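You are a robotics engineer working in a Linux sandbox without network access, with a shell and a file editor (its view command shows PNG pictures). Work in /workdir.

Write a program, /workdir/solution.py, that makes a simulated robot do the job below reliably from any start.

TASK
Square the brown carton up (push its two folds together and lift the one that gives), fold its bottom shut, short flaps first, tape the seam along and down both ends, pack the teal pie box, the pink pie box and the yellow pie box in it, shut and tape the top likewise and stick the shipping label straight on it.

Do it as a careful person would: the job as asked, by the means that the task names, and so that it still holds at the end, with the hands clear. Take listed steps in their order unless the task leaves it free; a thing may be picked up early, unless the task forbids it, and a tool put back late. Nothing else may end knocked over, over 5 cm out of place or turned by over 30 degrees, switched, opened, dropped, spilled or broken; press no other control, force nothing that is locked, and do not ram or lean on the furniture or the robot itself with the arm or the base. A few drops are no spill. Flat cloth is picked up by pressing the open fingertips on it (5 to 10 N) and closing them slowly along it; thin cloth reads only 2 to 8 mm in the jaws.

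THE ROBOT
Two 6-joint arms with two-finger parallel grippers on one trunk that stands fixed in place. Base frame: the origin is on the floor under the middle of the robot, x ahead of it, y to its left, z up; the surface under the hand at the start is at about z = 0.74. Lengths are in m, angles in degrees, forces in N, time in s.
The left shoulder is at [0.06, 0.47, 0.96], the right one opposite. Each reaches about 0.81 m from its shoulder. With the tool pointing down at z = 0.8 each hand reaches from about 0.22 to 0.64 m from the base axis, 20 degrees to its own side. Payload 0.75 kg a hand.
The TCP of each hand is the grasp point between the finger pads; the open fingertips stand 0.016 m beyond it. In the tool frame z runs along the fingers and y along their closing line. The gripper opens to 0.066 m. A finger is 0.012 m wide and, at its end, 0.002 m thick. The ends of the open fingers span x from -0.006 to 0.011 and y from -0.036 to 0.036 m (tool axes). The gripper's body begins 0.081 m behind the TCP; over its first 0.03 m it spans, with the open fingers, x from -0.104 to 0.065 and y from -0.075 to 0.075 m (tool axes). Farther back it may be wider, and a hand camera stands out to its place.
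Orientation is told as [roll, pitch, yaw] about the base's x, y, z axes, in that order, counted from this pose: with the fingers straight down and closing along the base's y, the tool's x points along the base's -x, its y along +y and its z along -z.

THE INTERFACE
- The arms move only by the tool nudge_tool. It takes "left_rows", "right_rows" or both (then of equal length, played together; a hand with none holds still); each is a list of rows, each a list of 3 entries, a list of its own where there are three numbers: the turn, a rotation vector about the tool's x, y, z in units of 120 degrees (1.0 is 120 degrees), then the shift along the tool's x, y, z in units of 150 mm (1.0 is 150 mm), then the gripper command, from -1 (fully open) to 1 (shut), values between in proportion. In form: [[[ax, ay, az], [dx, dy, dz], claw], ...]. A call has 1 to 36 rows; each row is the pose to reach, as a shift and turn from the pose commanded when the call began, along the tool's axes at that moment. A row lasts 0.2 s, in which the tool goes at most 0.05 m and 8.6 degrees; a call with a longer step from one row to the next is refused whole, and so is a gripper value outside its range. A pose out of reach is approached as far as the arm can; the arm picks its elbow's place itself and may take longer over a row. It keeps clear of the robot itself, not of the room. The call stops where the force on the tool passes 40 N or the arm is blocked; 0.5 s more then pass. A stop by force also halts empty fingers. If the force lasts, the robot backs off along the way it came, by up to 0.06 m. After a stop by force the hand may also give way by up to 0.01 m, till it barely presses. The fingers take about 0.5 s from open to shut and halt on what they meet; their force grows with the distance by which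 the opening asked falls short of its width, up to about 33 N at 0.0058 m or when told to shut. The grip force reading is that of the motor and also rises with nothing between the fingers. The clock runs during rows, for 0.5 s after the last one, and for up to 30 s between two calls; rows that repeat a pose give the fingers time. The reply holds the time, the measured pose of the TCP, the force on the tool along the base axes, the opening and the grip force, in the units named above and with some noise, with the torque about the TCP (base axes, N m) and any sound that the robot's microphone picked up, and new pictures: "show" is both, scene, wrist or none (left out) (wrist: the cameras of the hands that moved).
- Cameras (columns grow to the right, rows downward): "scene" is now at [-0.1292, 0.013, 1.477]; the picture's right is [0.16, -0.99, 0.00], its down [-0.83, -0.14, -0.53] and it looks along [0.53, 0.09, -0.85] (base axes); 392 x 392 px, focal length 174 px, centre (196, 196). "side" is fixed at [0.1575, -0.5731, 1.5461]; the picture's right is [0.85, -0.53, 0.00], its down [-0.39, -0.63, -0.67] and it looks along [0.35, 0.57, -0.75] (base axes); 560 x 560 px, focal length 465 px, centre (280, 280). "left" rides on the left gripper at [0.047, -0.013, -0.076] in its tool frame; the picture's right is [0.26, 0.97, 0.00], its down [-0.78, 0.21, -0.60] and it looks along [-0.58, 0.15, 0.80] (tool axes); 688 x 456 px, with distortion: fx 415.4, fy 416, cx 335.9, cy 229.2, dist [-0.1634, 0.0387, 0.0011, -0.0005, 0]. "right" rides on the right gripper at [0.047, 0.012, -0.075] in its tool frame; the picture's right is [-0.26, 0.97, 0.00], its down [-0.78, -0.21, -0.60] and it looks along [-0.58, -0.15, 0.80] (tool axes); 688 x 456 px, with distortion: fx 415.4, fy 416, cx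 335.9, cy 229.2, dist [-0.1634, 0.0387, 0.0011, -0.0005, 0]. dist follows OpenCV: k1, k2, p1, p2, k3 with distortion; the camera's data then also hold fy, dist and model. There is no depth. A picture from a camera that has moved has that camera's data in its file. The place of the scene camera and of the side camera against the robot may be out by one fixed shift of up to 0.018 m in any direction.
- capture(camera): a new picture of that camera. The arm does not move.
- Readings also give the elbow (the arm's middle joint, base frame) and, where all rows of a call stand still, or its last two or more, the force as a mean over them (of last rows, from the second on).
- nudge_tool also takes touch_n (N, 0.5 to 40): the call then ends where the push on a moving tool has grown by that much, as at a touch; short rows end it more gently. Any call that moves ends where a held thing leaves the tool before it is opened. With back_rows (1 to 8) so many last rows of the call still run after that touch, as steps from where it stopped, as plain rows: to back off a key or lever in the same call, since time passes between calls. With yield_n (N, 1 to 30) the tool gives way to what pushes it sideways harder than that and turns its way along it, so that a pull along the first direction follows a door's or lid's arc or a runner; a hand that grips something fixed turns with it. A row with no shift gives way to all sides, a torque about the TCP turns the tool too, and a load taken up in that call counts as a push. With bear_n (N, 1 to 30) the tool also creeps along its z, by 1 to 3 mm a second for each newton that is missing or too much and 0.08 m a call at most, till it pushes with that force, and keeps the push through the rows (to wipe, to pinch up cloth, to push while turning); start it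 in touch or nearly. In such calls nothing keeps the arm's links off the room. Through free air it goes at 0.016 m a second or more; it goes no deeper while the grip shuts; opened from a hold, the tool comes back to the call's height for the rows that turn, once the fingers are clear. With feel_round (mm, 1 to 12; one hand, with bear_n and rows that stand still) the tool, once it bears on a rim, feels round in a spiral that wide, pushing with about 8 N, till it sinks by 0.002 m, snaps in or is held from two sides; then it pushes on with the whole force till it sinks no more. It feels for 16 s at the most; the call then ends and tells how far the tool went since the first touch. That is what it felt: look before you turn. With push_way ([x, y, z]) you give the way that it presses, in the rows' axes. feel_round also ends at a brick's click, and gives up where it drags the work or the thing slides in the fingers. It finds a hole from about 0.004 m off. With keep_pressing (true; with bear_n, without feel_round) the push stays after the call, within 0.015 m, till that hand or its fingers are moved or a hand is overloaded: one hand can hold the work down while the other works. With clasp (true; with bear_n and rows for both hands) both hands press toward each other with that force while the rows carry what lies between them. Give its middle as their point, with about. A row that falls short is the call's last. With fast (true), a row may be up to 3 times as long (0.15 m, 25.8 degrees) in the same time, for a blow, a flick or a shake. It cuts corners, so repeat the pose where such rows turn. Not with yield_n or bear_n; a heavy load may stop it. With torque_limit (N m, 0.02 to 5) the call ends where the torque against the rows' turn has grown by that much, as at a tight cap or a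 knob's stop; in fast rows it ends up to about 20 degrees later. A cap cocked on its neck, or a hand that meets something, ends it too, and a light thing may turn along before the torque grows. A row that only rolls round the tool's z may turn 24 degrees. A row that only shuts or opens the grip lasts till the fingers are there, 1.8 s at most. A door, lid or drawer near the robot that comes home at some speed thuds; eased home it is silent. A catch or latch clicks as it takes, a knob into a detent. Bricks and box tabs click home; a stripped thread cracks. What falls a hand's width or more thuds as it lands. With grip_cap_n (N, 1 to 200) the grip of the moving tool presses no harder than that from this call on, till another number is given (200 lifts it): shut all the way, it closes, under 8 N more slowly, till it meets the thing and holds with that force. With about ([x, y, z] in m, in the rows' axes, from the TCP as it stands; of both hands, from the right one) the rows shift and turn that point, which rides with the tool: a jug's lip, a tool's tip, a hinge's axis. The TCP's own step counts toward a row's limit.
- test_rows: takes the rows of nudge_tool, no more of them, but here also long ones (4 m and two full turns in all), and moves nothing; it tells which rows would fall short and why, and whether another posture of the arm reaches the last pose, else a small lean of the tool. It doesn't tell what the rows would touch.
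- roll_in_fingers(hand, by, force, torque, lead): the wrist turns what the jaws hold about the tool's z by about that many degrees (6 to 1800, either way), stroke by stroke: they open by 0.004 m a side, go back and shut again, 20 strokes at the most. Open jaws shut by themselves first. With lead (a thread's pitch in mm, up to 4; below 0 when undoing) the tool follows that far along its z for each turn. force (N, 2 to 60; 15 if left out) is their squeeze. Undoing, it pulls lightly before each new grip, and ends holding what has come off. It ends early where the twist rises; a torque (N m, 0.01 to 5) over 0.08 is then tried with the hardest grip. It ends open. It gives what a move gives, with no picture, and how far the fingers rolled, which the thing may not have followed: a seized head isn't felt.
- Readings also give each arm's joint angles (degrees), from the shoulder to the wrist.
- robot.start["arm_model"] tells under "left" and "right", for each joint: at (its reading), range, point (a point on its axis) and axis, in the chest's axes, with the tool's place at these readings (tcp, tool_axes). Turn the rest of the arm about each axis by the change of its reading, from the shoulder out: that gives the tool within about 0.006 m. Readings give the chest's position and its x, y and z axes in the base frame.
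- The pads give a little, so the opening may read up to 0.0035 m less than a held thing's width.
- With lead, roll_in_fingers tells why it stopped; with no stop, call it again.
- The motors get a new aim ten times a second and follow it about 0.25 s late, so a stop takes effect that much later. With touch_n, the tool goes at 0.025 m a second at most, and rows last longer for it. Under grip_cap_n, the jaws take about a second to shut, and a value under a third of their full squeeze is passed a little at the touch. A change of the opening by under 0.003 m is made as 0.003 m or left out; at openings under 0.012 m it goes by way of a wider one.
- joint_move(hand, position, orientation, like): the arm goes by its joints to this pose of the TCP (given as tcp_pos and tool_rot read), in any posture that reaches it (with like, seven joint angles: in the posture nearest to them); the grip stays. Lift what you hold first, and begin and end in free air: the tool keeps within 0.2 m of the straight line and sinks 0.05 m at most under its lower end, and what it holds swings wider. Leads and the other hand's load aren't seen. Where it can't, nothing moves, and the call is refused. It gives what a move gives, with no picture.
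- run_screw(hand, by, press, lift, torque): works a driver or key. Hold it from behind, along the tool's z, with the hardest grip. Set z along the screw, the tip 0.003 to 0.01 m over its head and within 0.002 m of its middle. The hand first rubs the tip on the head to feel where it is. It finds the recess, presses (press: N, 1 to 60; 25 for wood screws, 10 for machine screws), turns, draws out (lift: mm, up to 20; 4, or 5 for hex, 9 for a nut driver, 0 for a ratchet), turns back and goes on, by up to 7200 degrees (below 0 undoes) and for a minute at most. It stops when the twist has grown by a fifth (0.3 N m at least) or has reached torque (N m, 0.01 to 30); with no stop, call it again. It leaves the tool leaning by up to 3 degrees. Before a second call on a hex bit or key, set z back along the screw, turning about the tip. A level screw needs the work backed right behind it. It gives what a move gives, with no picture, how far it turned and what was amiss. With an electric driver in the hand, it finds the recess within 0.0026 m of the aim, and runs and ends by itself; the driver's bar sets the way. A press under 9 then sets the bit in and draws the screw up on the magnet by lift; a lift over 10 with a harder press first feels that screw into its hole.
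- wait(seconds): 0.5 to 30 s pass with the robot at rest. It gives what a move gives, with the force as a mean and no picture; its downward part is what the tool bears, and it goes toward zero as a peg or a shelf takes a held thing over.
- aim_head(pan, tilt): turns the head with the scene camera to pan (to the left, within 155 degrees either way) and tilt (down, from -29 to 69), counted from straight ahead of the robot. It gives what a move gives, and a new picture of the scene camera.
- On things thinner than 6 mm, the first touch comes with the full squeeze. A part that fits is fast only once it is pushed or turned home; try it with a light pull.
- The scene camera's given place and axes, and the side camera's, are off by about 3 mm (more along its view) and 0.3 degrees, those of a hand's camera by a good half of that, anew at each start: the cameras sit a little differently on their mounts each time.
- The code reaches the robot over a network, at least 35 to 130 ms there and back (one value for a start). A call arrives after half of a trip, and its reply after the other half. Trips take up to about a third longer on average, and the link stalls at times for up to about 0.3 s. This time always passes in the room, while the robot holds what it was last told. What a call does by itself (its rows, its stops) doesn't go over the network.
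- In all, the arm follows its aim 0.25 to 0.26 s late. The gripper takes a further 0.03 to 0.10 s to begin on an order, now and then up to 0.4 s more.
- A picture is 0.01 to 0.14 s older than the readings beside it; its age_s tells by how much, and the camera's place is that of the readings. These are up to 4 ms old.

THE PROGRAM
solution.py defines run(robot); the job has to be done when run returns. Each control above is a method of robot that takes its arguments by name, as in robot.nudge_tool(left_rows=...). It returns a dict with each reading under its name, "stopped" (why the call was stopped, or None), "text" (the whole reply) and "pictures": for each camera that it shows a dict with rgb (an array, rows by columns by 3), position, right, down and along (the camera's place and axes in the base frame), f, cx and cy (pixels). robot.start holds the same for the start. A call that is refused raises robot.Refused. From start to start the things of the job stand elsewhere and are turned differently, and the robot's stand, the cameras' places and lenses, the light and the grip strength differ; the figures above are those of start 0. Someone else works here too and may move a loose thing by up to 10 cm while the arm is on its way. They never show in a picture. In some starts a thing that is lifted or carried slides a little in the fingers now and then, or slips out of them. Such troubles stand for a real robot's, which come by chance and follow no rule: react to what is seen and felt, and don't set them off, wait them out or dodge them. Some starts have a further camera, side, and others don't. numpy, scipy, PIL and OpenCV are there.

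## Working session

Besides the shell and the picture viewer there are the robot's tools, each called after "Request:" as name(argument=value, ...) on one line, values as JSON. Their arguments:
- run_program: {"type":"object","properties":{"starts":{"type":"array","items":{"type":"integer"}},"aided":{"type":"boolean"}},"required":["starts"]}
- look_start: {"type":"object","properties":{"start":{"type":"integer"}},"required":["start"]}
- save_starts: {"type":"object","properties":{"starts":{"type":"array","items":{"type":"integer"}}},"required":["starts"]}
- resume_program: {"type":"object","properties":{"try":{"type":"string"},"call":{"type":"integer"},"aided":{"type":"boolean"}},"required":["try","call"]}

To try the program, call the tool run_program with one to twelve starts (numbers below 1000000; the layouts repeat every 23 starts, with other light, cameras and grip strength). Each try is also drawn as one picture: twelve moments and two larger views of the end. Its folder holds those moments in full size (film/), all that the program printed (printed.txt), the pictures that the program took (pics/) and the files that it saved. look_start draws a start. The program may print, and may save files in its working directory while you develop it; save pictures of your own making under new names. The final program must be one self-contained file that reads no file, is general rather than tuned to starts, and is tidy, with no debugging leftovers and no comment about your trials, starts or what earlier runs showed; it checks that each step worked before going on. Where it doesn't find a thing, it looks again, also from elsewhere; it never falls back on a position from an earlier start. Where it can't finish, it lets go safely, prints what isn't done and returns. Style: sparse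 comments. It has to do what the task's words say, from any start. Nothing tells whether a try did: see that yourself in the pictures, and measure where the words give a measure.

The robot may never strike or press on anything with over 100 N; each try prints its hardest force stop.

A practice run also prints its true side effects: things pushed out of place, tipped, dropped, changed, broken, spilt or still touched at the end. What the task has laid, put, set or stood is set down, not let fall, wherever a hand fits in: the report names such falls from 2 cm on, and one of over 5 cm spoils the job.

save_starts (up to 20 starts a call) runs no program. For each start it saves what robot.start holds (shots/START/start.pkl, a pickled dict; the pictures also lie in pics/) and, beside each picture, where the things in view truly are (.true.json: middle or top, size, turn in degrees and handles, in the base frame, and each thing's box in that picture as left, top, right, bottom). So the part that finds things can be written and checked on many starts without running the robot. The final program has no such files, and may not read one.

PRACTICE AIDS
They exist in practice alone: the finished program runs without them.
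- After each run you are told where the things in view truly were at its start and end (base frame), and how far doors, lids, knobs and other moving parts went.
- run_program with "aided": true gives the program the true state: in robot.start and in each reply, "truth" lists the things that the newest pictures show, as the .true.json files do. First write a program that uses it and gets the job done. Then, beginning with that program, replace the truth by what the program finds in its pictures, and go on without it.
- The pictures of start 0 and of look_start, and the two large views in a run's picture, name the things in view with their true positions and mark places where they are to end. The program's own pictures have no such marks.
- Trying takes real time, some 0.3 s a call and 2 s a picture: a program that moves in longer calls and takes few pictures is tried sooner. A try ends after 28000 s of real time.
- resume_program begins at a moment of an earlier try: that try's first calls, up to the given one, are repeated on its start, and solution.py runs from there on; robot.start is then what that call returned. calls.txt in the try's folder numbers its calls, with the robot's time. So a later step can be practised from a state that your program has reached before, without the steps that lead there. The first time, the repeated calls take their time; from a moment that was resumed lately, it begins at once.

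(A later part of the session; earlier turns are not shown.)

```bash
cd /workdir && cat src/a_base.py src/b_motion.py src/f_bot.py
```

```text
"""Squares up a flat carton, tapes its bottom, packs three pie boxes, tapes its top and labels it.

Lengths are in metres, forces in newtons, joint angles in radians and all other angles in degrees.
"""
from contextlib import suppress
from dataclasses import dataclass, field, replace
from functools import partial

import cv2
import numpy as np
from scipy.ndimage import binary_fill_holes
from scipy.spatial.transform import Rotation

HANDS = ('left', 'right')
X, Y, Z = np.eye(3)
ZERO = np.zeros(3)
TABLE = 0.74
TIP = 0.017


class Trouble(Exception):
    """A step did not turn out as it should."""


def need(condition, what):
    if not condition:
        raise Trouble(what)


def sin(a):
    return np.sin(np.radians(a))


def cos(a):
    return np.cos(np.radians(a))


def norm(v):
    return float(np.linalg.norm(v))


def unit(v):
    return np.asarray(v, float) / norm(v)


def heading(a):
    return np.array([cos(a), sin(a), 0.0])


def bearing(v):
    return float(np.degrees(np.arctan2(v[1], v[0])))


def nearest(angle, to, period=360):
    return to + (angle - to + period / 2) % period - period / 2


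def rot(vector):
    return cv2.Rodrigues(np.asarray(vector, float))[0]


def rotvec(R):
    return Rotation.from_matrix(R).as_rotvec()


def about(axis, angle):
    return rot(axis * np.radians(angle))


def frame(z, y):
    z = unit(z)
    y = unit(y - z * (y @ z))
    return np.column_stack([np.cross(y, z), y, z])


def from_rpy(angles):
    return Rotation.from_euler('xyz', angles, degrees=True).as_matrix() * [-1, 1, -1]


def to_rpy(R):
    return Rotation.from_matrix(R * [-1, 1, -1]).as_euler('xyz', degrees=True)


def leaning(tilt, toward, across=False, flip=1):
    """Fingers tilted from straight down toward a heading; the jaws close in that plane or across it."""
    d = heading(toward)
    jaws = np.cross(Z, d) if across else d * cos(tilt) + Z * sin(tilt)
    return frame(d * sin(tilt) - Z * cos(tilt), flip * jaws)


@dataclass(frozen=True)
class Aim:
    """Where a hand is to be: TCP, tool axes, opening (None keeps it) and the force it exerts."""
    p: np.ndarray
    R: np.ndarray
    w: float = None
    F: np.ndarray = field(default_factory=lambda: ZERO)

    def moved(self, by):
        return replace(self, p=self.p + by)

    def up(self, by):
        return self.moved(Z * by)

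    def back(self, by):
        return self.moved(-self.R[:, 2] * by)

    def opened(self, w):
        return replace(self, w=w)

    def pushing(self, F=ZERO):
        return replace(self, F=np.asarray(F, float))


def tip(p, R, w=None, F=ZERO, x=0.0, y=0.0):
    """The aim that puts the point (x, y) of the fingertips' plane at p."""
    return Aim(p - R @ [x, y, TIP], R, w, F)


def sweep_of(pose, keys, step=0.02, turn=5):
    """Samples pose(*key) between the keys; pose gives an aim or a tuple of aims."""
    out = []
    for k0, k1 in zip(keys, keys[1:]):
        k0, k1 = np.array(k0, float), np.array(k1, float)
        ends = zip(np.atleast_1d(pose(*k0)), np.atleast_1d(pose(*k1)))
        n = 1 + int(max(max(norm(a.p - b.p) / step, np.degrees(norm(rotvec(a.R.T @ b.R))) / turn) for a, b in ends))
        out += [pose(*k) for k in np.linspace(k0, k1, n + 1)[1:]]
    return out


# ---------------------------------------------------------------- arms

def spin(t):
    c, s = np.cos(t), np.sin(t)
    return np.array([[c, -s, 0], [s, c, 0], [0, 0, 1]])


def bend(t):
    c, s = np.cos(t), np.sin(t)
    return np.array([[c, 0, s], [0, 1, 0], [-s, 0, c]])


def six(values):
    return np.radians(np.delete(values, 2, axis=0))


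class Arm:
    """Kinematics of one six-joint arm; base is the tilt of its mounting."""
    UPPER = np.array([0.05955, 0, 0.3])
    FORE = 0.3
    HAND = 0.1998

    def __init__(self, model, chest):
        self.range = six(model['range'])
        self.sense = np.sign(model['axis'][0][2])
        self.shoulder, self.base = np.add(model['point'][1], chest), np.eye(3)

    def chain(self, q):
        """TCP, tool axes, elbow and wrist."""
        upper = self.base @ spin(self.sense * q[0]) @ bend(q[1])
        elbow = self.shoulder + upper @ self.UPPER
        fore = upper @ bend(q[2])
        wrist = elbow + fore[:, 2] * self.FORE
        R = fore @ spin(self.sense * q[3]) @ bend(q[4]) @ spin(self.sense * q[5])
        return wrist + R[:, 2] * self.HAND, R, elbow, wrist

    def pose(self, q):
        return self.chain(q)[:2]

    def axes(self, q):
        """Each joint's axis and a point on it."""
        _, R, elbow, wrist = self.chain(q)
        s = self.sense
        waist = self.base @ spin(s * q[0])
        fore = waist @ bend(q[1] + q[2]) @ spin(s * q[3])
        return (np.array([s * waist[:, 2], waist[:, 1], waist[:, 1], s * fore[:, 2], fore[:, 1], s * R[:, 2]]),
                np.array([self.shoulder, self.shoulder, elbow, wrist, wrist, wrist]))

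    def solve(self, p, R, near):
        """The joints nearest to near, and their margin to the limits (below 0 when out of reach)."""
        d = (p - R[:, 2] * self.HAND - self.shoulder) @ self.base
        upper, crook = norm(self.UPPER), np.arctan2(self.UPPER[0], self.UPPER[2])
        c = (d @ d - upper ** 2 - self.FORE ** 2) / (2 * upper * self.FORE)
        e = np.arccos(np.clip(c, -1, 0.988))
        waist = np.arctan2(d[1], d[0])
        q2 = np.arctan2(norm(d[:2]), d[2]) - np.arctan2(self.FORE * np.sin(e), upper + self.FORE * np.cos(e)) - crook
        W = (self.base @ spin(waist) @ bend(q2 + e + crook)).T @ R
        options = []
        for f in (1, -1):
            q4, q5 = np.arctan2(f * W[1, 2], f * W[0, 2]), f * np.arccos(np.clip(W[2, 2], -1, 1))
            V = (spin(q4) @ bend(q5)).T @ W
            q = np.array([waist, q2, e + crook, q4, q5, np.arctan2(V[1, 0], V[0, 0])])
            q[[0, 3, 5]] *= self.sense
            q[[3, 5]] = nearest(q[[3, 5]], near[[3, 5]], 2 * np.pi)
            options.append(q)
        q = min(options, key=lambda q: abs(q - near)[3:].sum())
        return q, min(self.room(q).min(), e if c < 0.988 else 5 * (0.988 - c))

    def room(self, q):
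        return np.minimum(q - self.range[:, 0], self.range[:, 1] - q)


def lattice(*spans):
    axes = [np.linspace(a, b, 2 + int((b - a) / 0.018)) for a, b in spans]
    return np.stack(np.meshgrid(*axes), -1).reshape(-1, 3)


FINGER = np.concatenate([lattice(x, y, (z, z)) for x, y, z in [
    ((-0.004, 0.006), (0, 0.002), TIP), ((-0.01, 0.011), (0, 0.008), 0.002), ((-0.016, 0.017), (0, 0.014), -0.014),
    ((-0.022, 0.022), (0.003, 0.02), -0.03), ((-0.028, 0.028), (0.006, 0.027), -0.045),
    ((-0.028, 0.028), (0.006, 0.027), -0.06)]])
FINGER = np.unique(FINGER, axis=0)
GRIPPER = [lattice((-0.022, 0.022), (-0.076, 0.076), (-0.096, -0.072)),
           lattice((0.035, 0.058), (-0.033, 0.033), (-0.09, -0.068)),
           lattice((-0.12, -0.04), (-0.024, 0.024), (-0.135, -0.095))]


class Hand:
    """One arm's state, its calibration and the sag and friction that its commands make up for."""
    STIFFNESS = np.array([50, 143, 166, 30, 37, 20.0])
    SLACK = np.radians([0.16, 0.33, 0.27, 0.13, 0.14, 0.12])

    def __init__(self, name, start):
        self.name = name
        self.arm, self.nominal = (Arm(start['arm_model'][name], start['chest position']) for _ in range(2))
        self.offset, self.mount = np.zeros(6), np.zeros(6)
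        self.way, self.bias = np.zeros(6), np.zeros(6)
        self.w, self.F, self.firm, self.lost = 0.066, ZERO, False, True
        self.carry()
        self.read(start)
        self.halt()
        picture, (p, R) = start['pictures'][name], self.told
        self.eye = R.T @ (picture['position'] - p)
        self.gaze = R.T @ unit(picture['along'] - 0.18 * np.asarray(picture['down']))

    def carry(self, weight=0.0, load=np.zeros((0, 3)), centre=ZERO, point=ZERO):
        """Sets the load's weight and, in tool axes, its outline, its centre and the point that pushes."""
        self.weight, self.load, self.centre, self.point = weight, load, centre, point

    def read(self, reply):
        self.told = np.array(reply[self.name + '_tcp_pos']), from_rpy(reply[self.name + '_tool_rot'])
        self.reading = six(reply[self.name + '_joint angles'])
        if abs(self.reading[4]) > 0.26:
            self.reading = self.nominal.solve(*self.told, self.reading)[0]
        self.width = reply[self.name + '_width']

    @property
    def joints(self):
        return self.reading + self.offset

    @property
    def now(self):
        return Aim(*self.arm.pose(self.joints), self.width)

    @property
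    def tip(self):
        return self.now.back(-TIP).p

    @property
    def aim(self):
        return Aim(*self.arm.pose(self.q), self.w, self.F)

    def give(self, q, F):
        """How far the joints give under the arm's uncompensated weight, the load and the force F."""
        p, R, elbow, wrist = self.arm.chain(q)
        axes, points = self.arm.axes(q)
        shoulder = self.arm.shoulder
        loads = [(shoulder + 0.88 * (elbow - shoulder), 3.25 * Z, 2), (elbow + 0.62 * (wrist - elbow), 3.05 * Z, 3),
                 (wrist + 0.45 * (p - wrist), 2.22 * Z, 6), (p + R @ self.point, F, 6),
                 (p + R @ self.centre, self.weight * Z, 6)]
        torque = sum((np.cross(at - points, f) * axes).sum(1) * (np.arange(6) < n) for at, f, n in loads)
        return torque / self.STIFFNESS

    def order(self):
        """The joint command that brings the arm to rest at self.q."""
        give = self.give(self.q, self.F)
        if self.firm and abs(give[0]) > 0.002:
            self.way[0] = np.sign(give[0])
        return self.q - self.offset + give + 0.95 * (self.SLACK + 0.42 * abs(give)) * self.way + self.bias

    def advance(self, q, w, F):
        self.bias = self.bias * np.exp(-abs(q - self.q).max() / 0.25)
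        self.way = np.clip(self.way + (q - self.q) / 0.002, -1, 1)
        self.q, self.w, self.F = q, self.w if w is None else w, F

    def halt(self):
        self.q, self.F, self.lost = self.joints, ZERO, True
        self.way, self.bias = np.zeros(6), np.zeros(6)
        self.sent = self.nominal.pose(self.reading + self.give(self.q, ZERO))

    def leeway(self, q, aims):
        """How far the wrist stays from its limits and from its straight posture on the way through the aims."""
        least = self.arm.room(q)[3:].min()
        for aim in aims:
            q = self.arm.solve(aim.p, aim.R, q)[0]
            least = min(least, self.arm.room(q)[3:].min(), 2 * abs(q[4]))
        return least

    def posture(self, aim, then=()):
        """The joints for an aim that are near the present ones and leave room for the aims that follow."""
        options = []
        for wrist in [(a, b, c) for a in (-1.5, 0, 1.5) for b in (-1, 1) for c in (-2, 0, 2)]:
            q = self.arm.solve(aim.p, aim.R, np.r_[ZERO, wrist])[0]
            if not any(np.allclose(q, other) for other in options):
                options.append(q)
        return min(options, key=lambda q: abs(q - self.q).sum() + 30 * max(0, 0.4 - self.leeway(q, then))
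                   + 2 * max(0, abs(q[3]) - 1.6))

    def ease(self, aims):
        return self.leeway(self.posture(aims[0], aims), aims)

    def reaches(self, aim, margin=0.1):
        return self.arm.solve(aim.p, aim.R, self.posture(aim))[1] > margin

    def viewing(self, target, turn, tilt, roll, distance):
        """The aim from which the camera sees the target; turn counts from the shoulder's line to it."""
        R = leaning(tilt, bearing(target - self.arm.shoulder) + turn, True) @ about(Z, roll)
        return Aim(target - R @ (self.eye + self.gaze * distance), R, 0.066)

    def balls(self, q=None):
        """Centres and radii of balls that fill the arm and its load."""
        p, R, elbow, wrist = self.arm.chain(self.joints if q is None else q)
        fingers = FINGER + Y * (self.width if q is None else self.w) / 2
        tool = p + np.concatenate([fingers, fingers * [1, -1, 1], *GRIPPER, self.load]) @ R.T
        links = np.r_[np.linspace(p - 0.13 * R[:, 2], wrist, 4), np.linspace(wrist, elbow, 9),
                      np.linspace(elbow, self.arm.shoulder, 7)]
        return np.r_[tool, links], np.r_[np.zeros(len(tool)), np.full(len(links), 0.042)]

    def bodies(self):
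        """The arm as convex sets of points."""
        p, R, elbow, wrist = self.arm.chain(self.joints)
        finger, cube = FINGER + Y * self.width / 2, lattice(*[(-0.008, 0.008)] * 3) * 5
        ends = p - 0.13 * R[:, 2], wrist, elbow, self.arm.shoulder
        return ([p + part @ R.T for part in (finger, finger * [1, -1, 1], *GRIPPER)]
                + [np.concatenate(np.linspace(a + cube, b + cube, 6)) for a, b in zip(ends, ends[1:])])


class Mover:
    """Turns aims into rows for the robot."""

    def __init__(self, robot):
        self.robot = robot
        self.hands = {name: Hand(name, robot.start) for name in HANDS}
        self.left, self.right = self.hands['left'], self.hands['right']
        self.heard = ''

    def call(self, control, **arguments):
        try:
            reply = getattr(self.robot, control)(**arguments)
        except self.robot.Refused as refusal:
            raise Trouble('a move was refused: %s' % refusal)
        for hand in self.hands.values():
            hand.read(reply)
        self.heard += ' '.join(line for line in reply['text'].split('\n') if line.startswith('heard'))
        return reply

    def run(self, paths, **options):
        """Plays lists of (joints, opening, force), one list for each hand that moves."""
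        length = max(map(len, paths.values()))
        orders = {}
        for name, path in paths.items():
            hand = self.hands[name]
            orders[name] = [np.r_[hand.nominal.solve(*hand.sent, hand.q)[0], hand.w]]
            for item in path + path[-1:] * (length - len(path)):
                hand.advance(*item)
                orders[name].append(np.r_[hand.order(), hand.w])
        rows = [row for i in range(length) for row in self.split({n: o[i:i + 2] for n, o in orders.items()})]
        self.heard = ''
        try:
            for first in range(0, len(rows), 36):
                self.send(rows[first:first + 36], options)
        except Trouble as trouble:
            for name, hand in self.hands.items():
                hand.lost = True
                if name in paths or name + ' hand' in str(trouble):
                    hand.halt()
            raise

    def split(self, steps):
        """Cuts one step of the joints into rows that are short enough."""
        count = 1 + int(max(abs(b - a).max() for a, b in steps.values()) / 0.25)
        while True:
            poses = {name: [(*self.hands[name].nominal.pose(v[:6]), b[6]) for v in np.linspace(a, b, count + 1)]
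                     for name, (a, b) in steps.items()}
            if all(norm(u[0] - v[0]) < 0.048 and norm(rotvec(u[1].T @ v[1])) < 0.145
                   for path in poses.values() for u, v in zip(path, path[1:])):
                return [{name: path[i + 1] for name, path in poses.items()} for i in range(count)]
            count += 1

    def send(self, rows, options):
        arguments = {}
        for name in rows[0]:
            p0, R0 = self.hands[name].sent
            arguments[name + '_rows'] = [
                [(np.degrees(rotvec(R0.T @ R)) / 120).tolist(), (R0.T @ (p - p0) / 0.15).tolist(),
                 float(np.clip(1 - w / 0.033, -1, 1))] for p, R, w in (row[name] for row in rows)]
            self.hands[name].sent = rows[-1][name][:2]
        stopped = self.call('nudge_tool', **arguments, **options)['stopped']
        need(not stopped, 'a move was stopped: %s' % stopped)

    def follow(self, options=None, **paths):
        """Plays lists of aims."""
        joints = {}
        for name, path in paths.items():
            arm, q = self.hands[name].arm, self.hands[name].q
            joints[name] = []
            for aim in path:
                q, margin = arm.solve(aim.p, aim.R, q)
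                need(margin > -1, 'the %s hand cannot reach its place' % name)
                joints[name].append((q, aim.w, aim.F))
        self.run(joints, **(options or {}))

    def go(self, step=0.035, turn=7, hold=0, options=None, **aims):
        """Straight lines to the aims, with the forces ramped gently."""
        starts = {name: self.hands[name].aim for name in aims}
        count = 1
        for name, b in aims.items():
            a = starts[name]
            count = max(count, norm(b.p - a.p) / step, np.degrees(norm(rotvec(a.R.T @ b.R))) / turn,
                        norm(b.F - a.F) / (2 if norm(b.F) < 7 else 1.2))
        shares = np.r_[np.linspace(0, 1, int(np.ceil(count)) + 1)[1:], np.ones(hold)]
        paths = {}
        for name, b in aims.items():
            a = starts[name]
            w = rotvec(a.R.T @ b.R)
            paths[name] = [Aim(a.p + (b.p - a.p) * k, a.R @ rot(w * k), b.w, a.F + (b.F - a.F) * k) for k in shares]
        self.follow(options, **paths)

    def swing(self, hand, q, w=None):
        """Goes straight by the joints; rows cannot pass the wrist's straight posture, so short jumps do that."""
        path = np.linspace(hand.q, q, 3 + int(abs(q - hand.q).max() / 0.12))
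        first = last = 0
        if hand.q[4] * q[4] < 0:
            straight = np.flatnonzero(abs(path[:, 4]) < 0.25)
            first, last = straight[0], straight[-1]
        if first:
            self.run({hand.name: [(v, None, ZERO) for v in path[1:first + 1]]})
        for i in range(last, first, -6)[::-1]:
            self.jump(hand, path[i])
        if last < len(path) - 1:
            self.run({hand.name: [(path[i], w if i >= len(path) - 3 else None, ZERO) for i in range(last + 1, len(path))]})

    def jump(self, hand, q):
        """A move by the joints that also passes the wrist's straight posture and sets the command anew."""
        hand.advance(q, None, ZERO)
        order = hand.order()
        p, R = hand.nominal.pose(order)
        try:
            stopped = self.call('joint_move', hand=hand.name, position=p.tolist(), orientation=to_rpy(R).tolist(),
                                like=np.insert(np.degrees(order), 2, 0).tolist())['stopped']
            need(not stopped, 'a move was stopped: %s' % stopped)
        except Trouble:
            hand.halt()
            raise
        hand.sent, hand.lost = (p, R), False

    def settle(self, *names, within=0.0015, tries=3, limit=0.014):
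        """Corrects what friction has left of a free move."""
        for _ in range(tries):
            misses = {hand: norm(hand.now.p - hand.aim.p) for hand in map(self.hands.get, names)}
            need(max(misses.values()) < limit, 'a hand met something on its way')
            off = [hand for hand, miss in misses.items() if miss > within]
            if not off:
                return
            for hand in off:
                error = hand.q - hand.joints
                large = abs(error) > 0.0015
                hand.bias = hand.bias + error * large * (hand.way * np.sign(error) > 0.9)
                hand.way = np.where(large, np.sign(error), hand.way)
            self.run({hand.name: [(hand.q, hand.w, hand.F)] * 2 for hand in off})

    def grip(self, name, w, hold=2, **options):
        self.go(hold=hold, options=options, **{name: self.hands[name].aim.opened(w)})


# ---------------------------------------------------------------- the robot in its room

def box(*spans):
    return block(ZERO, np.eye(3), *spans)


def gap(points, corners):
    """Signed distances from points to a block."""
    edges = corners[[4, 2, 1]] - corners[0]
    sizes = np.linalg.norm(edges, axis=1)
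    local = (points - corners[0]) @ (edges / sizes[:, None]).T
    beyond = np.maximum(-local, local - sizes)
    return np.linalg.norm(beyond.clip(0), axis=-1) + beyond.max(-1).clip(max=0)


def clearance(balls, blocks):
    centres, radii = balls
    return min((gap(centres, corners) - radii).min() for corners in blocks)


AWAY = {name: Aim(np.array([0.36, 0.45 * side, 1.08]), from_rpy(ZERO), 0.066) for name, side in zip(HANDS, (1, -1))}


class Bot(Mover):
    """Looks with the cameras and moves round the things that it knows of."""

    def __init__(self, robot):
        super().__init__(robot)
        self.head, self.white = np.zeros(6), {}
        self.edge = self.carton = self.before = self.gun = self.gun_home = self.label = None
        self.pies, self.packed = {}, []
        self.things = {'robot': [box((-0.5, 0.16), (-0.7, 0.7), (0, 0.825))],
                       'table': [box((0.18, 1.2), (-1, 1), (0, TABLE))],
                       'leaflet': [box((0.72, 1.2), (-0.45, 0.05), (0, 1.0))],
                       'unknown': [box((0.18, 1.2), (-1, 1), (0, 0.82))]}

    def snap(self, name):
        arms = self.left.bodies() + self.right.bodies()
        picture = self.robot.capture(camera=name)['pictures'][name]
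        view = View(name, picture, arms, self.hands[name].reading if name in HANDS else None)
        self.place(view)
        return view

    def place(self, view):
        hand = self.hands.get(view.name)
        view.place(hand.mount if hand else self.head, hand)

    def view(self, name):
        view = self.snap(name)
        view.balance(self.white[name])
        if name == 'scene':
            view.hidden[view.silhouette([box((self.edge, self.edge), (-1, 1), (TABLE - 0.25, TABLE))]) > 0] = 1
        return view

    def face(self, name, target, distance, turn=0, tilt=-20):
        """Points a hand's camera at the target, from as steeply above it as the hand can get."""
        hand = self.hands[name]
        for aim in (hand.viewing(target, turn, t, 0, distance) for t in range(tilt, 60, 6)):
            if hand.reaches(aim, 0.2) and self.room(hand, hand.posture(aim)) > 0.03:
                return self.travel(name, aim)
        raise Trouble('the %s hand cannot get a view' % name)

    def touch(self, depth=0.004, **aims):
        """Presses along each aim's force, and returns for each hand the step from its aim to the surface."""
        ways = {name: unit(aim.F) for name, aim in aims.items()}
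        self.go(step=0.003, hold=1, **{name: aim.moved(ways[name] * depth) for name, aim in aims.items()})
        return [way * (way @ (self.hands[name].now.p - aims[name].p)) for name, way in ways.items()]

    def withdraw(self, by=0.07, **shifts):
        """Takes the force off the hands, then moves each by its shift and lifts it."""
        self.go(**{name: self.hands[name].aim.pushing() for name in shifts})
        self.go(**{name: self.hands[name].aim.moved(shift) for name, shift in shifts.items()})
        self.go(**{name: self.hands[name].aim.up(by) for name in shifts})

    def release(self, name):
        """Lets go and lifts the hand off the work."""
        hand = self.hands[name]
        hand.carry()
        if self.room(hand, hand.q) < 0.03 or hand.F.any():
            free = hand.now.opened(min(0.066, max(hand.w, hand.width + 0.012)))
            for aim in (free, free.back(0.05), free.back(0.05).up(0.08)):
                with suppress(Trouble):
                    self.go(step=0.015, hold=1, **{name: aim})

    def obstacles(self, *but):
        blocks = [corners for name, thing in self.things.items() if name not in but for corners in thing]
        return blocks + (self.carton.parts() if self.carton and 'carton' not in but else [])

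    def room(self, hand, q):
        """How far the arm in the posture q stays from everything."""
        centres, radii = balls = hand.balls(q)
        others, sizes = (self.right if hand is self.left else self.left).balls()
        apart = np.linalg.norm(centres[::3, None] - others[::2], axis=-1) - radii[::3, None] - sizes[::2]
        return min(clearance(balls, self.obstacles()), apart.min() - 0.02)

    def travel(self, name, aim, then=()):
        """Goes to an aim through free air, in a posture that suits the aims that follow."""
        hand = self.hands[name]
        goal = hand.posture(aim, then)
        need(hand.arm.solve(aim.p, aim.R, goal)[1] > -1, 'the %s hand cannot reach its place' % name)

        def raised(q, by):
            p, R = hand.arm.pose(q)
            inward = unit((hand.arm.shoulder - p) * [1, 1, 0])
            options = [hand.arm.solve(p + by * (Z + share * inward), R, q)[0] for share in (0.4, 0.6, 0.8, 1)]
            return max(options, key=lambda q: min(q[2], 0.7))

        def margin(route):
            legs = zip([hand.q] + route, route)
            return min(self.room(hand, q) for a, b in legs for q in np.linspace(a, b, 2 + int(abs(b - a).max() / 0.1)))

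        enough = min(0.03, self.room(hand, hand.q), self.room(hand, goal)) - 0.004
        routes = [[goal]]
        for by in (0.06, 0.12, 0.2):
            first, last = raised(hand.q, by), raised(goal, by)
            routes += [[first, goal], [last, goal], [first, last, goal]]
        routes.append([first, hand.posture(AWAY[name]), last, goal])
        for q in next((route for route in routes if margin(route) > enough), None) or max(routes, key=margin):
            self.swing(hand, q, aim.w if q is goal else None)
        if hand.lost or abs(hand.q - hand.joints).max() > 0.04:
            self.jump(hand, goal)
        if aim.w is not None and aim.w != hand.w:
            self.grip(name, aim.w, 1)
```

```bash
cd /workdir && cat src/h_square.py src/k_pack.py
```

```text
# ---------------------------------------------------------------- squaring up

def flat_place(bot):
    """Where both hands can work on the flat carton, clear of the feeder."""
    for y in np.arange(-0.075, -0.12, -0.01):
        place = np.array([max(0.47, bot.edge + 0.152), y, -90])
        if clearance((np.concatenate(FLAT.shape(place)), 0), bot.things['feeder']) > 0.005:
            break
    return place


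def drag_flat(bot):
    """Slides the flat carton into place under the fingertips."""
    goal = flat_place(bot)

    def finger(hand, along, lean, *place):
        spot = Lying(*place, 2).at(0, along, np.interp(along, (0, SHORT), (0.008, 0.013)))
        return tip(spot, leaning(lean, bearing(spot - hand.arm.shoulder), True), 0, -2.5 * Z)

    for _ in range(4):
        start = np.array(bot.carton.values[:3])
        if abs((start - goal) / [0.008, 0.012, 4]).max() < 1:
            return
        leans = [lean for lean in range(10, 50, 4)
                 if all(bot.left.reaches(finger(bot.left, 0.03, lean, *place).up(0.02), 0.2) for place in (start, goal))]
        if leans:
            spots, end = {'left': (bot.left, 0.03, leans[0]), 'right': (bot.right, 0.27, 15 if start[0] > 0.44 else 2)}, goal
        else:
            spots, end = {'right': (bot.right, 0.18, 25 if start[0] > 0.44 else 10)}, np.r_[goal[:2], start[2]]

        def fingers(*place):
            return tuple(finger(*spot, *place) for spot in spots.values())

        aims = dict(zip(spots, fingers(*start)))
        for name, aim in aims.items():
            bot.travel(name, aim.pushing().up(0.05 + SHORT * sin(bot.carton.corner)).back(0.02))
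        still_there(bot)
        bot.go(**{name: aim.pushing().up(0.015) for name, aim in aims.items()})
        offsets = bot.touch(**aims)
        paths = zip(*sweep_of(fingers, [start, end], 0.008))
        bot.follow(**{name: [aim.moved(offset) for aim in path] for name, offset, path in zip(spots, offsets, paths)})
        bot.settle(*spots, within=0.003, limit=0.04)
        bot.carton = Lying(*end, 2)
        bot.withdraw(0.05, **{name: 0.015 * Z for name in spots})
        look(bot, *HANDS)
    raise Trouble('the flat carton could not be slid into place')


def lift_fold(bot):
    """Holds the lower layer by the strip that sticks out from under the upper one, and lifts the right fold."""
    flat = bot.carton

    def holder(away, height, F=ZERO):
        return tip(flat.at(away, min(0.112, flat.y + 0.19), height + 0.0015), flat.axes @ leaning(48, -5, flip=-1), 0, F)

    def beside(away, along, height, F=ZERO):
        return tip(flat.at(away, along, height + 0.0015), flat.axes @ leaning(45, 90), 0.06, F, y=-0.03)

    def off_gun(away):
        return min(0.012, clearance(bot.right.balls(bot.right.posture(beside(away, 0.38, 0))), bot.things['gun']))

    lifter = partial(beside, max((-0.065, -0.045, -0.025, -0.085), key=off_gun))

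    def arc(angle):
        radius = np.interp(angle, (0, 30), (0.139, 0.13))
        return lifter(LONG + radius * cos(angle) + BOARD * sin(angle), radius * sin(angle) + BOARD * (1 - cos(angle)))

    def holding():
        return 0.0015 < bot.left.tip[2] - TABLE - 0.0015 - left[2] < 0.0062

    bot.travel('left', holder(-0.138, 0.07).back(0.03))
    bot.travel('right', lifter(0.38, 0.06).back(0.03))
    still_there(bot)
    bot.go(left=holder(-0.138, 0.02), right=lifter(0.38, 0.02))
    left, right = bot.touch(left=holder(-0.138, 0, -3 * Z), right=lifter(0.38, 0, -3 * Z))
    bot.go(step=0.005, hold=1, left=holder(-0.136, 0.0062).moved(left), right=lifter(0.38, 0, -1.5 * Z).moved(right))
    for away in (-0.13, -0.124, -0.118):
        bot.settle('left', within=0.001, tries=2)
        bot.go(step=0.002, hold=1, left=holder(away, 0.0062).moved(left))
    bot.go(step=0.002, hold=1, left=holder(-0.118, 0.003, flat.away - 8 * Z).moved(left))
    need(holding(), 'the fingers missed the lower layer')
    bot.go(step=0.004, hold=1, right=lifter(0.348, 0, -1.5 * Z).moved(right))
    for angles in ((1, 15), (15, 40), (40, 127), (127, 50)):
        bot.follow(right=[aim.moved(right) for aim in sweep_of(arc, [(angle,) for angle in angles], 0.012)])
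        need(holding(), 'the lower layer slipped away')
    bot.carton = flat.like(*flat.values[:3], 56)
    bot.withdraw(left=0.008 * Z - 0.005 * flat.away, right=0.05 * flat.along)
    look(bot, *HANDS)
    need(bot.carton.corner >= 45, 'the carton did not open')


def left_fold(carton, corner, along=0.0, lean=45):
    """The open fingers low on the left wall."""
    spot = carton.at(0, 0.014 * cos(corner) / sin(corner) - 0.004 + along, 0.017)
    return tip(spot, carton.axes @ leaning(lean, -90, True), 0.06, x=-0.004)


def right_fold(carton, corner, down=0.0, push=0.0):
    """The fingers astride the upper right fold; they open with it, so that they don't wedge."""
    half = min(0.033, 0.041 * sin(corner / 2) + BOARD * cos(corner / 2))
    depth = (half * cos(corner / 2) - BOARD) / sin(corner / 2)
    R = carton.axes @ leaning(90 - corner / 2, 90)
    fold = carton.at(0, LONG + SHORT * cos(corner), BOARD + SHORT * sin(corner))
    return tip(fold + R[:, 2] * depth, R, min(0.066, 2 * half + 0.005), push * R[:, 2] - down * Z)


def push_folds(bot):
    """Pushes the two folds together, then bends the creases on until the carton stays square."""
    carton = bot.carton
    shift = max(0, carton.at(0, 0, 0)[1] + 0.05)
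    start = left_fold(carton, carton.corner, -0.016, 25 if shift > 0.03 else 45)
    bot.travel('left', start.up(0.09))
    still_there(bot)
    bot.go(step=0.02, left=start)
    bot.go(step=0.012, turn=3, hold=1, left=left_fold(carton, carton.corner, shift))
    bot.carton = carton.like(*carton.at(0, LONG / 2 + shift, 0)[:2])
    look(bot, 'right')
    carton = bot.carton
    need(carton.corner > 38, 'the carton sank back')
    start = right_fold(carton, carton.corner)
    bot.travel('right', start.back(0.06).up(0.02).opened(0.066))
    bot.go(right=start.back(0.04).opened(0.066))
    bot.go(step=0.01, right=start.opened(0.066), left=left_fold(carton, carton.corner))
    bot.go(hold=1, right=start)
    corners = np.linspace(min(carton.corner, 85), 92, 12)
    bot.follow(left=[left_fold(carton, corner) for corner in corners],
               right=[right_fold(carton, corner, push=1.5) for corner in corners])
    bot.go(right=right_fold(carton, 92, 4))
    bot.withdraw(0.03, left=0.03 * Z - 0.04 * carton.along)
    bot.go(left=bot.left.aim.moved(0.1 * Z - 0.12 * carton.along - 0.08 * carton.away))
    bot.follow(right=[right_fold(carton, corner, np.interp(corner, (92, 130), (4, 1.5))) for corner in np.linspace(92, 142, 12)]
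               + [right_fold(carton, corner, np.interp(corner, (92, 130), (0, 1))) for corner in np.linspace(142, 88, 12)])
    bot.carton = carton.like(*carton.values[:3], 76)
    bot.withdraw(0.03, right=0.04 * Z + 0.04 * carton.along)
    look(bot, *HANDS)
    need(bot.carton.corner >= 68, 'the carton did not stay square')


def square_up(bot):
    if isinstance(bot.carton, Standing):
        return
    if bot.carton.corner < 45:
        drag_flat(bot)
        lift_fold(bot)
    if bot.carton.corner < 68:
        push_folds(bot)


def pinch(bot, name, aim, then=(), back=0.06, up=0.03, check=True):
    """Takes hold of a flap."""
    ready = aim.pushing().opened(0.04)
    bot.travel(name, ready.back(back).up(up), [aim, *then])
    if check:
        still_there(bot)
    bot.go(**{name: ready.back(0.04)})
    bot.go(step=0.015, **{name: ready})
    bot.settle(name)
    bot.grip(name, 0, 3, grip_cap_n=200)
    need(0.001 < bot.hands[name].width < 0.006, 'the fingers missed the flap')


def let_go(bot, name, back=0.06):
    hand = bot.hands[name]
    bot.go(hold=1, **{name: hand.aim.pushing().opened(0.025)})
    bot.go(**{name: hand.aim.back(back)})


def upturned(bot):
    return max(0.405, bot.edge + 0.095), -0.125, 90


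def turn_over(bot):
    """Takes the carton by a bottom flap and stands it on its top flaps."""
    if isinstance(bot.carton, Standing):
        return
    lying = bot.carton
    standing = Standing(*upturned(bot), lying.corner, 0, 0, 0, 0, inverted=True)

    def held(x, y, z, yaw, turn):
        a = heading(yaw)
        inward = about(a, turn) @ heading(yaw - 90)
        return Aim(np.array([x, y, z]) - inward * 0.056, frame(inward * cos(16) + a * sin(16), np.cross(a, inward)), 0)

    start = lying.centre - lying.away * HEIGHT / 2 + Z * (SHORT * sin(lying.corner) + BOARD) / 2
    end, yaw = standing.at(0, (SHORT + BOARD) / 2), lying.yaw + 180
    keys = [(*start, yaw, 0), (*start + 0.02 * Z, yaw, 0)]
    for turn in range(15, 91, 15):
        x, y, _ = start + (end - start) * (turn / 90) ** 2
        keys.append((x, y, TABLE + 0.017 + 0.156 * cos(turn) + 0.177 * sin(turn), yaw + (90 - yaw) * turn / 90, turn))
    path, landing = sweep_of(held, keys), sweep_of(held, [keys[-1], (*end + 0.01 * Z, 90, 92), (*end, 90, 90)], 0.005)
    bot.travel('left', AWAY['left'])
    pinch(bot, 'right', held(*keys[0]), path, 0.05, 0.07)
    bot.right.carry(0.8)
    try:
        bot.follow(right=path)
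        bot.carton = standing
        bot.follow(right=landing)
    finally:
        bot.right.carry()
    let_go(bot, 'right')
    look(bot, *HANDS, also=[lying])
    need(isinstance(bot.carton, Standing), 'the carton did not stand up')


# ---------------------------------------------------------------- turning back and packing

def turn_back(bot):
    """Lifts the carton between both hands and turns it on to its taped bottom."""
    if not bot.carton.inverted:
        return
    carton = bot.carton
    x, y, line = max(0.385, bot.edge + 0.075), -0.11, 100
    keys = [(carton.x, carton.y, TABLE + 0.11, carton.yaw - 28, 0, 30), (x, y, TABLE + 0.19, line, 0, 10),
            (x, y, TABLE + 0.19, line, -90, 0), (x, y, TABLE + 0.19, line, -180, -10),
            (x, y, TABLE + 0.11, line, -180, -35), (x, y, TABLE + 0.087, line, -180, -35)]
    between_hands(bot, keys, Standing(x, y, line - 31, 180 - carton.corner, 0, 0, 0, 0, inverted=False))
    need(not bot.carton.inverted, 'the carton did not turn over')


def packing_place(bot):
    """Near the pie boxes, but with room for the hand that picks them."""
    nearest_pie = min(place[1] for place in bot.pies.values())
    return max(0.345, bot.edge + 0.045), np.clip(nearest_pie - 0.162, -0.056, -0.04), 0


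def open_for_packing(bot):
    """Turns the carton across, and bends its right long flap outward to make room for the gripper."""
    find_pies(bot)
    goal = packing_place(bot)
    for _ in range(3):
        bot.carton = bot.carton.facing(0)
        if near_to(bot.carton, goal, (0.012, 0.012, 7)):
            break
        slide(bot, goal, 1, -0.078, [(goal[0] + 0.01, min(goal[1], -0.1), 0)] if abs(bot.carton.yaw) > 15 else [])
    carton = bot.carton
    if carton.flaps[FAR] > -33:
        bend_flap(bot, -97, -50)
        need(bot.carton.flaps[FAR] <= -33, 'the flap did not stay open')


def bend_flap(bot, to, rest):
    """The left hand holds the near flap while the right one bends the far flap to an angle and back to its rest."""
    carton = bot.carton
    angles = [(carton.flaps[FAR],), (to,), (rest,)]
    path = sweep_of(lambda angle: flap_pinch(carton, 1, angle, -0.078), angles)
    pinch(bot, 'right', flap_pinch(carton, 1, carton.flaps[FAR], -0.078), path)
    pinch(bot, 'left', flap_pinch(carton, -1, carton.flaps[NEAR], 0.05, -15), check=False)
    bot.follow(right=path, left=[bot.left.aim.pushing(-2 * Z)])
    bot.carton = carton.with_flaps(far=rest)
    for name in HANDS:
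        let_go(bot, name)
    look(bot, *HANDS)


def pie_hold(centre, yaw, tilt=0.0, lean=7, w=0.0):
    """The jaws across a pie box, the camera toward yaw; tilt turns the box about its length."""
    axes = about(heading(yaw), tilt)
    return tip(centre + axes @ (0.003 * Z - 0.003 * heading(yaw)), axes @ leaning(lean, yaw + 180, True), w)


def holds_pie(bot):
    return bot.left.w == 0 and 0.042 < bot.left.width < 0.052


def take_pie(bot, colour):
    for _ in range(3):
        place = bot.pies[colour]
        centre = np.r_[place[:2], PIE_LEVEL]

        def merit(yaw):
            aim = pie_hold(centre, yaw, w=0.066)
            free = clearance(bot.left.balls(bot.left.posture(aim)), bot.obstacles('table', *PIES))
            return min(free, 0.012) + 0.1 * min(bot.left.ease([aim]), 0.2) - abs(nearest(yaw, 90) - 90) / 1e5

        yaw = max((place[2], place[2] + 180), key=merit)
        aim = pie_hold(centre, yaw, w=0.066)
        bot.travel('left', pie_hold(centre + 0.12 * Z + 0.04 * heading(yaw), yaw, lean=-8, w=0.066), [aim])
        if colour not in note_pies(bot, place, 0.16):
            find_pies(bot)
        elif norm(bot.pies[colour][:2] - place[:2]) < 0.02:
            break
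    else:
        raise Trouble('the %s pie box was not seen from close by' % colour)
    place = bot.pies[colour]
    centre, yaw = np.r_[place[:2], PIE_LEVEL], nearest(place[2], yaw, 180)
    across, others = heading(yaw + 90), bot.obstacles('table', colour)
    gaps = np.array([clearance((centre + side * 0.024 * across, 0), others) for side in (1, -1)])
    play = np.clip(gaps / 2 - 0.001, 0.001, 0.009)
    aim = pie_hold(centre + across * (play[0] - play[1]) / 2, yaw, w=0.048 + play.sum())
    bot.go(left=aim.up(0.022))
    bot.settle('left', within=0.001)
    bot.go(step=0.012, left=aim)
    bot.settle('left')
    bot.grip('left', 0, 5, grip_cap_n=6)
    need(holds_pie(bot), 'the fingers missed the %s pie box' % colour)
    del bot.things[colour]
    bot.left.carry(1.0, (pie_parts(place)[0] - aim.p) @ aim.R)
    return bot.left.aim


def in_carton(carton, along, far, height, tilt, lean, w=0.0):
    """The left hand's aim for a pie box whose middle is at that height over the table."""
    centre = carton.at(along, far) * [1, 1, 0] + Z * (TABLE + height)
    return pie_hold(centre, carton.yaw + 90, tilt, lean, w)


def way_in(along, height, tilt):
    return [(0, -0.1, 0.215, 0, 18), (0, -0.005, 0.215, 0, 18), (0, 0.004, 0.19, 0, 16), (along, 0.005, 0.12, tilt, 7),
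            (along, 0.005, height, tilt, 7)]


def part_pies(bot):
    """Pushes the two boxes in the carton toward its ends."""
    inside, way = partial(in_carton, bot.carton), way_in(-0.004, 0.022, 0)
    bot.travel('left', inside(*way[1]), [inside(*key) for key in way[1:]])
    still_there(bot)
    bot.follow(left=sweep_of(inside, way[1:]))
    bot.settle('left', within=0.003)
    bot.follow(left=[inside(*way[-1], w) for w in np.linspace(0.02, 0.066, 7)])
    for along in (0.013, -0.013, 0):
        bot.go(step=0.005, hold=1, left=inside(along, *way[-1][1:], 0.066))
    bot.follow(left=sweep_of(partial(inside, w=0.04), way[::-1]))


def pack_pie(bot, colour):
    along, height, tilt = ((0.05, 0.0335, -18), (-0.05, 0.0335, 18), (0, 0.0225, 0))[len(bot.packed)]
    inside, way = partial(in_carton, bot.carton), way_in(along, height + 0.02, tilt)
    taken = take_pie(bot, colour)
    try:
        bot.go(step=0.012, left=taken.up(0.04))
        bot.go(left=taken.up(0.17))
        still_there(bot)
        bot.travel('left', inside(*way[0]), [inside(*key) for key in way])
        bot.follow(left=sweep_of(inside, way[:4]))
        bot.settle('left')
        bot.go(step=0.02, left=inside(*way[4]))
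        bot.settle('left')
        bot.go(step=0.007, hold=1, left=inside(along, 0.005, height, tilt, 7))
        need(holds_pie(bot), 'the %s pie box slipped out of the fingers' % colour)
    except Trouble:
        put_pie_back(bot, taken)
        raise
    bot.left.carry()
    bot.grip('left', 0.057)
    bot.follow(left=sweep_of(partial(inside, w=0.057), way[::-1]))


def put_pie_back(bot, taken):
    hand = bot.left
    bot.go(step=0.02, left=hand.aim.up(max(0, TABLE + 0.22 - hand.tip[2])))
    if holds_pie(bot):
        bot.go(left=taken.up(0.2))
        bot.go(left=taken.up(0.03))
        bot.go(step=0.007, hold=1, left=taken.up(0.002))


def look_inside(bot):
    views, carton = look(bot, *HANDS)[1:], bot.carton
    floor = block(carton.at(0, 0, -HEIGHT), (carton.a, carton.far, Z), (-0.1, 0.1), (-0.07, 0.07), (0, 0.05))
    bot.packed = [colour for colour, tint in PIE_TINTS.items() if sum(view.area(tint, [floor]) for view in views) > 3e-4]


def pack_pies(bot):
    for _ in range(5):
        look_inside(bot)
        if len(bot.packed) == len(PIES):
            return
        open_for_packing(bot)
        if len(bot.packed) == 2:
            part_pies(bot)
        pack_pie(bot, next(colour for colour in PIES if colour not in bot.packed))
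    raise Trouble('the pie boxes are not all in the carton')


def ready_top(bot):
    """Bends the opened flap back, and turns the carton to where it is shut."""
    carton = bot.carton.facing(0)
    if min(carton.flaps[FAR], carton.flaps[NEAR]) < -25:
        look(bot, *HANDS)
        bot.carton = bot.carton.facing(0)
        bend_flap(bot, 17, -6)
    bot.carton = bot.carton.facing(WORK[2] - 180)
    if not near_to(bot.carton, (*WORK[:2], WORK[2] - 180), (0.03, 0.03, 12)):
        slide(bot, (*WORK[:2], WORK[2] - 180), 1, 0, [(bot.carton.x + 0.015, -0.1, bot.carton.yaw)])
    bring_to_work(bot)
```

```bash
cd /workdir && cat lg.sh mv.sh; sed -n '2030,2036p;2069p;2112p' runs/076_start17/solution.py; ./lg.sh 076_start17 '.' 40 200; ./mv.sh 076_start17 415 428 q
```

```text
#!/bin/sh
# lg.sh RUN[_startS] [regex] [tail] [width]
case $1 in *_*) D=/workdir/runs/$1;; *) D=$(ls -d /workdir/runs/$1*);; esac
for d in $D; do echo "== ${d##*/}"; grep -E "${2:-.}" $d/log.txt | grep -v -E "^c[0-9]+ +(fit|KEEP|misfit 0.0)" | sed 's/  */ /g; s/\[ /[/g; s/ 1.00$//; s/ | exp[^|]*|/ |/; s/ -\?0\.[0-9][0-9] / 0 /g; s/ -\?0\.[0-9][0-9] / 0 /g; s/stopped in row/row/; s/; the commanded.*now[a-z ]*//' | tail -${3:-30} | cut -c1-${4:-170}; done
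#!/bin/sh
# mv.sh RUN from to : compact moves
python3 - "$@" <<'P'
import sys,re,glob
d=glob.glob('/workdir/runs/%s*'%sys.argv[1])[0]; a,b=int(sys.argv[2]),int(sys.argv[3])
for l in open(d+'/moves.txt'):
    n=int(l.split()[0])
    if a<=n<=b:
        ln=re.findall(r'\d+',l[l.index('['):l.index(']')]); r=l[l.index(']')+1:]
        r=re.sub(r'F\[(.*?)\]',lambda m:'F'+','.join('%.0f'%float(x) for x in m[1].split(',')),r); r=re.sub(r'\[(.*?)\]',lambda m:','.join('%.0f'%(1e3*float(x)) for x in m[1].split(',')),r); r=re.sub(r'w0\.0(\d\d)(\d)',lambda m:'w%d'%round(int(m[1]+m[2])/10),r)
        if len(sys.argv)<5: r=re.sub(r' q\S+','',r)
        print(n,'L'+([x for x in ln if int(x)>1050] or ln or ['?'])[-1],r.strip())
P
    aim = pie_hold(centre + across * (play[0] - play[1]) / 2, yaw, w=0.048 + play.sum())
    bot.go(left=aim.up(0.022))
    bot.settle('left', within=0.001)
    bot.go(step=0.012, left=aim)
    bot.settle('left')
    bot.grip('left', 0, 5, grip_cap_n=6)
    need(holds_pie(bot), 'the fingers missed the %s pie box' % colour)
    taken = take_pie(bot, colour)
        pack_pie(bot, next(colour for colour in PIES if colour not in bot.packed))
== 076_start17
c119 look square_up s0.94 | got 470 -101 -91 2 | true 470 -100 -91 2
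c128 touch {'l': 3.0, 'r': -2.9}
c149 look square_up s0.65 | got 471 -106 -94 67 | true 473 -104 -94 65
c156 look square_up s0.74 | got 463 -148 -94 61 | true 471 -148 -94 59
c175 look square_up s0.71 | got 467 -149 -96 76 | true 469 -148 -96 75
c192 look turn_over s0.59,0.59,0.59,0.42,0.63,0.13,0.63,0.15,0.58,0.25,0.58,-0.10 | got 410 -128 90 75 0 2 0 0 | true 411 -130 90 75 -0 1 0 -0
c216 look bottom_shorts s0.74 | got 404 -138 91 88 0 2 66 0 | true 404 -139 91 88 0 0 65 -0
c236 look bottom_shorts s0.71,0.74 | got 406 -134 92 89 0 0 60 42 | true 405 -137 93 88 0 1 61 49
c249 look bring_to_work s0.63,0.69 | got 405 -117 149 87 0 0 60 50 | true 404 -118 149 87 0 0 61 49
c271 look shut_tape s0.64 | got 404 -116 148 86 90 0 89 89 | true 403 -114 149 87 90 -1 90 90
c284 look shut_tape s0.72 | got 401 -113 148 87 90 90 89 89 | true 402 -114 149 88 90 90 90 90
c286 find tape gun 608 -598 -20 m0.80 | err None
c288 FIT r [0.6086 -0.5965 -19.5156] sd [0.001 0.001 0.1447] m0.80 n 48 0.0s
c301 FIT rs [48.3433 -0.1826 -0.0086] sd [0.5836 0.0015 0.0013] m0.61 n 70 0.1s
c307 touch {'r': 11.5}
c308 TEXT ['heard: rip']
c314 TEXT ['heard: rip']
c314 touch {'r': -2.8}
c315 TEXT ['heard: rip, rip']
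c316 TEXT ['heard: rip, rip']
c323 TEXT ['heard: rip, rip, rip']
c329 TEXT ['heard: rip']
c329 touch {'r': 10.5}
c330 TEXT ['heard: rip']
c332 TEXT ['heard: snap']
c347 look shut_tape s0.73 | got 404 -113 148 87 90 90 89 89 | true 402 -114 149 87 90 90 90 90
c349 taped True
c373 look turn_back s0.79 | got 386 -110 69 93 4 -2 8 0 | true 384 -111 69 93 1 0 8 -0
c378 look pack_pies s0.83 | got 384 -111 69 93 2 -2 8 0 | true 384 -111 69 93 1 0 8 -0
c378 inside [] []
c380 find teal pie box 516 243 83 m1.00 | err 0 -0 -0.04
c380 find pink pie box 436 252 83 m0.69 | err -0 0 -0.33
c380 find yellow pie box 356 261 84 m0.81 | err -0 1 0.24
c394 look open_for_packing s0.83 | got 347 -41 0 92 0 0 10 0 | true 345 -41 0 93 2 0 8 -0
c416 look open_for_packing s0.83 | got 346 -37 0 92 -48 2 8 2 | true 346 -39 0 93 -46 0 8 -0
c418 find teal pie box 517 241 83 m0.72 | err 2 -3 -0.36
c418 find pink pie box 437 252 82 m0.46 | err 1 0 -2
c418 find yellow pie box None m1.00 | err None
c425 STOP row 2 (left hand): the force on the tool passed its limit at 40 N (the readings are from after the stop)
c425 TROUBLE open_for_packing a move was stopped: row 2 (left hand): the force on the tool passed its limit at 40 N (the readings [2112, 2069, 2034]
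417 L1076 l 518,274,905 F-10,4,-1 w66 q27,34,70,-10,79,-68
419 L2031 l 515,234,806 F3,-1,2 w66 q26,41,77,5,60,-76
420 L2032 l 511,236,800 F11,-6,-4 w66 q26,41,78,5,60,-76
421 L2032 l 512,236,804 F2,-2,-5 w66 q26,41,78,5,59,-76
422 L2033 l 513,236,794 F-2,2,19 w66 q25,42,79,6,57,-77
423 L2034 l 516,234,794 F-16,9,30 w66 q26,42,78,6,57,-76
424 L2034 l 517,234,794 F-5,4,37 w66 q26,42,78,6,57,-76
425 L2034 l 517,234,795 F-4,2,6 w66 q26,42,78,6,58,-76
```

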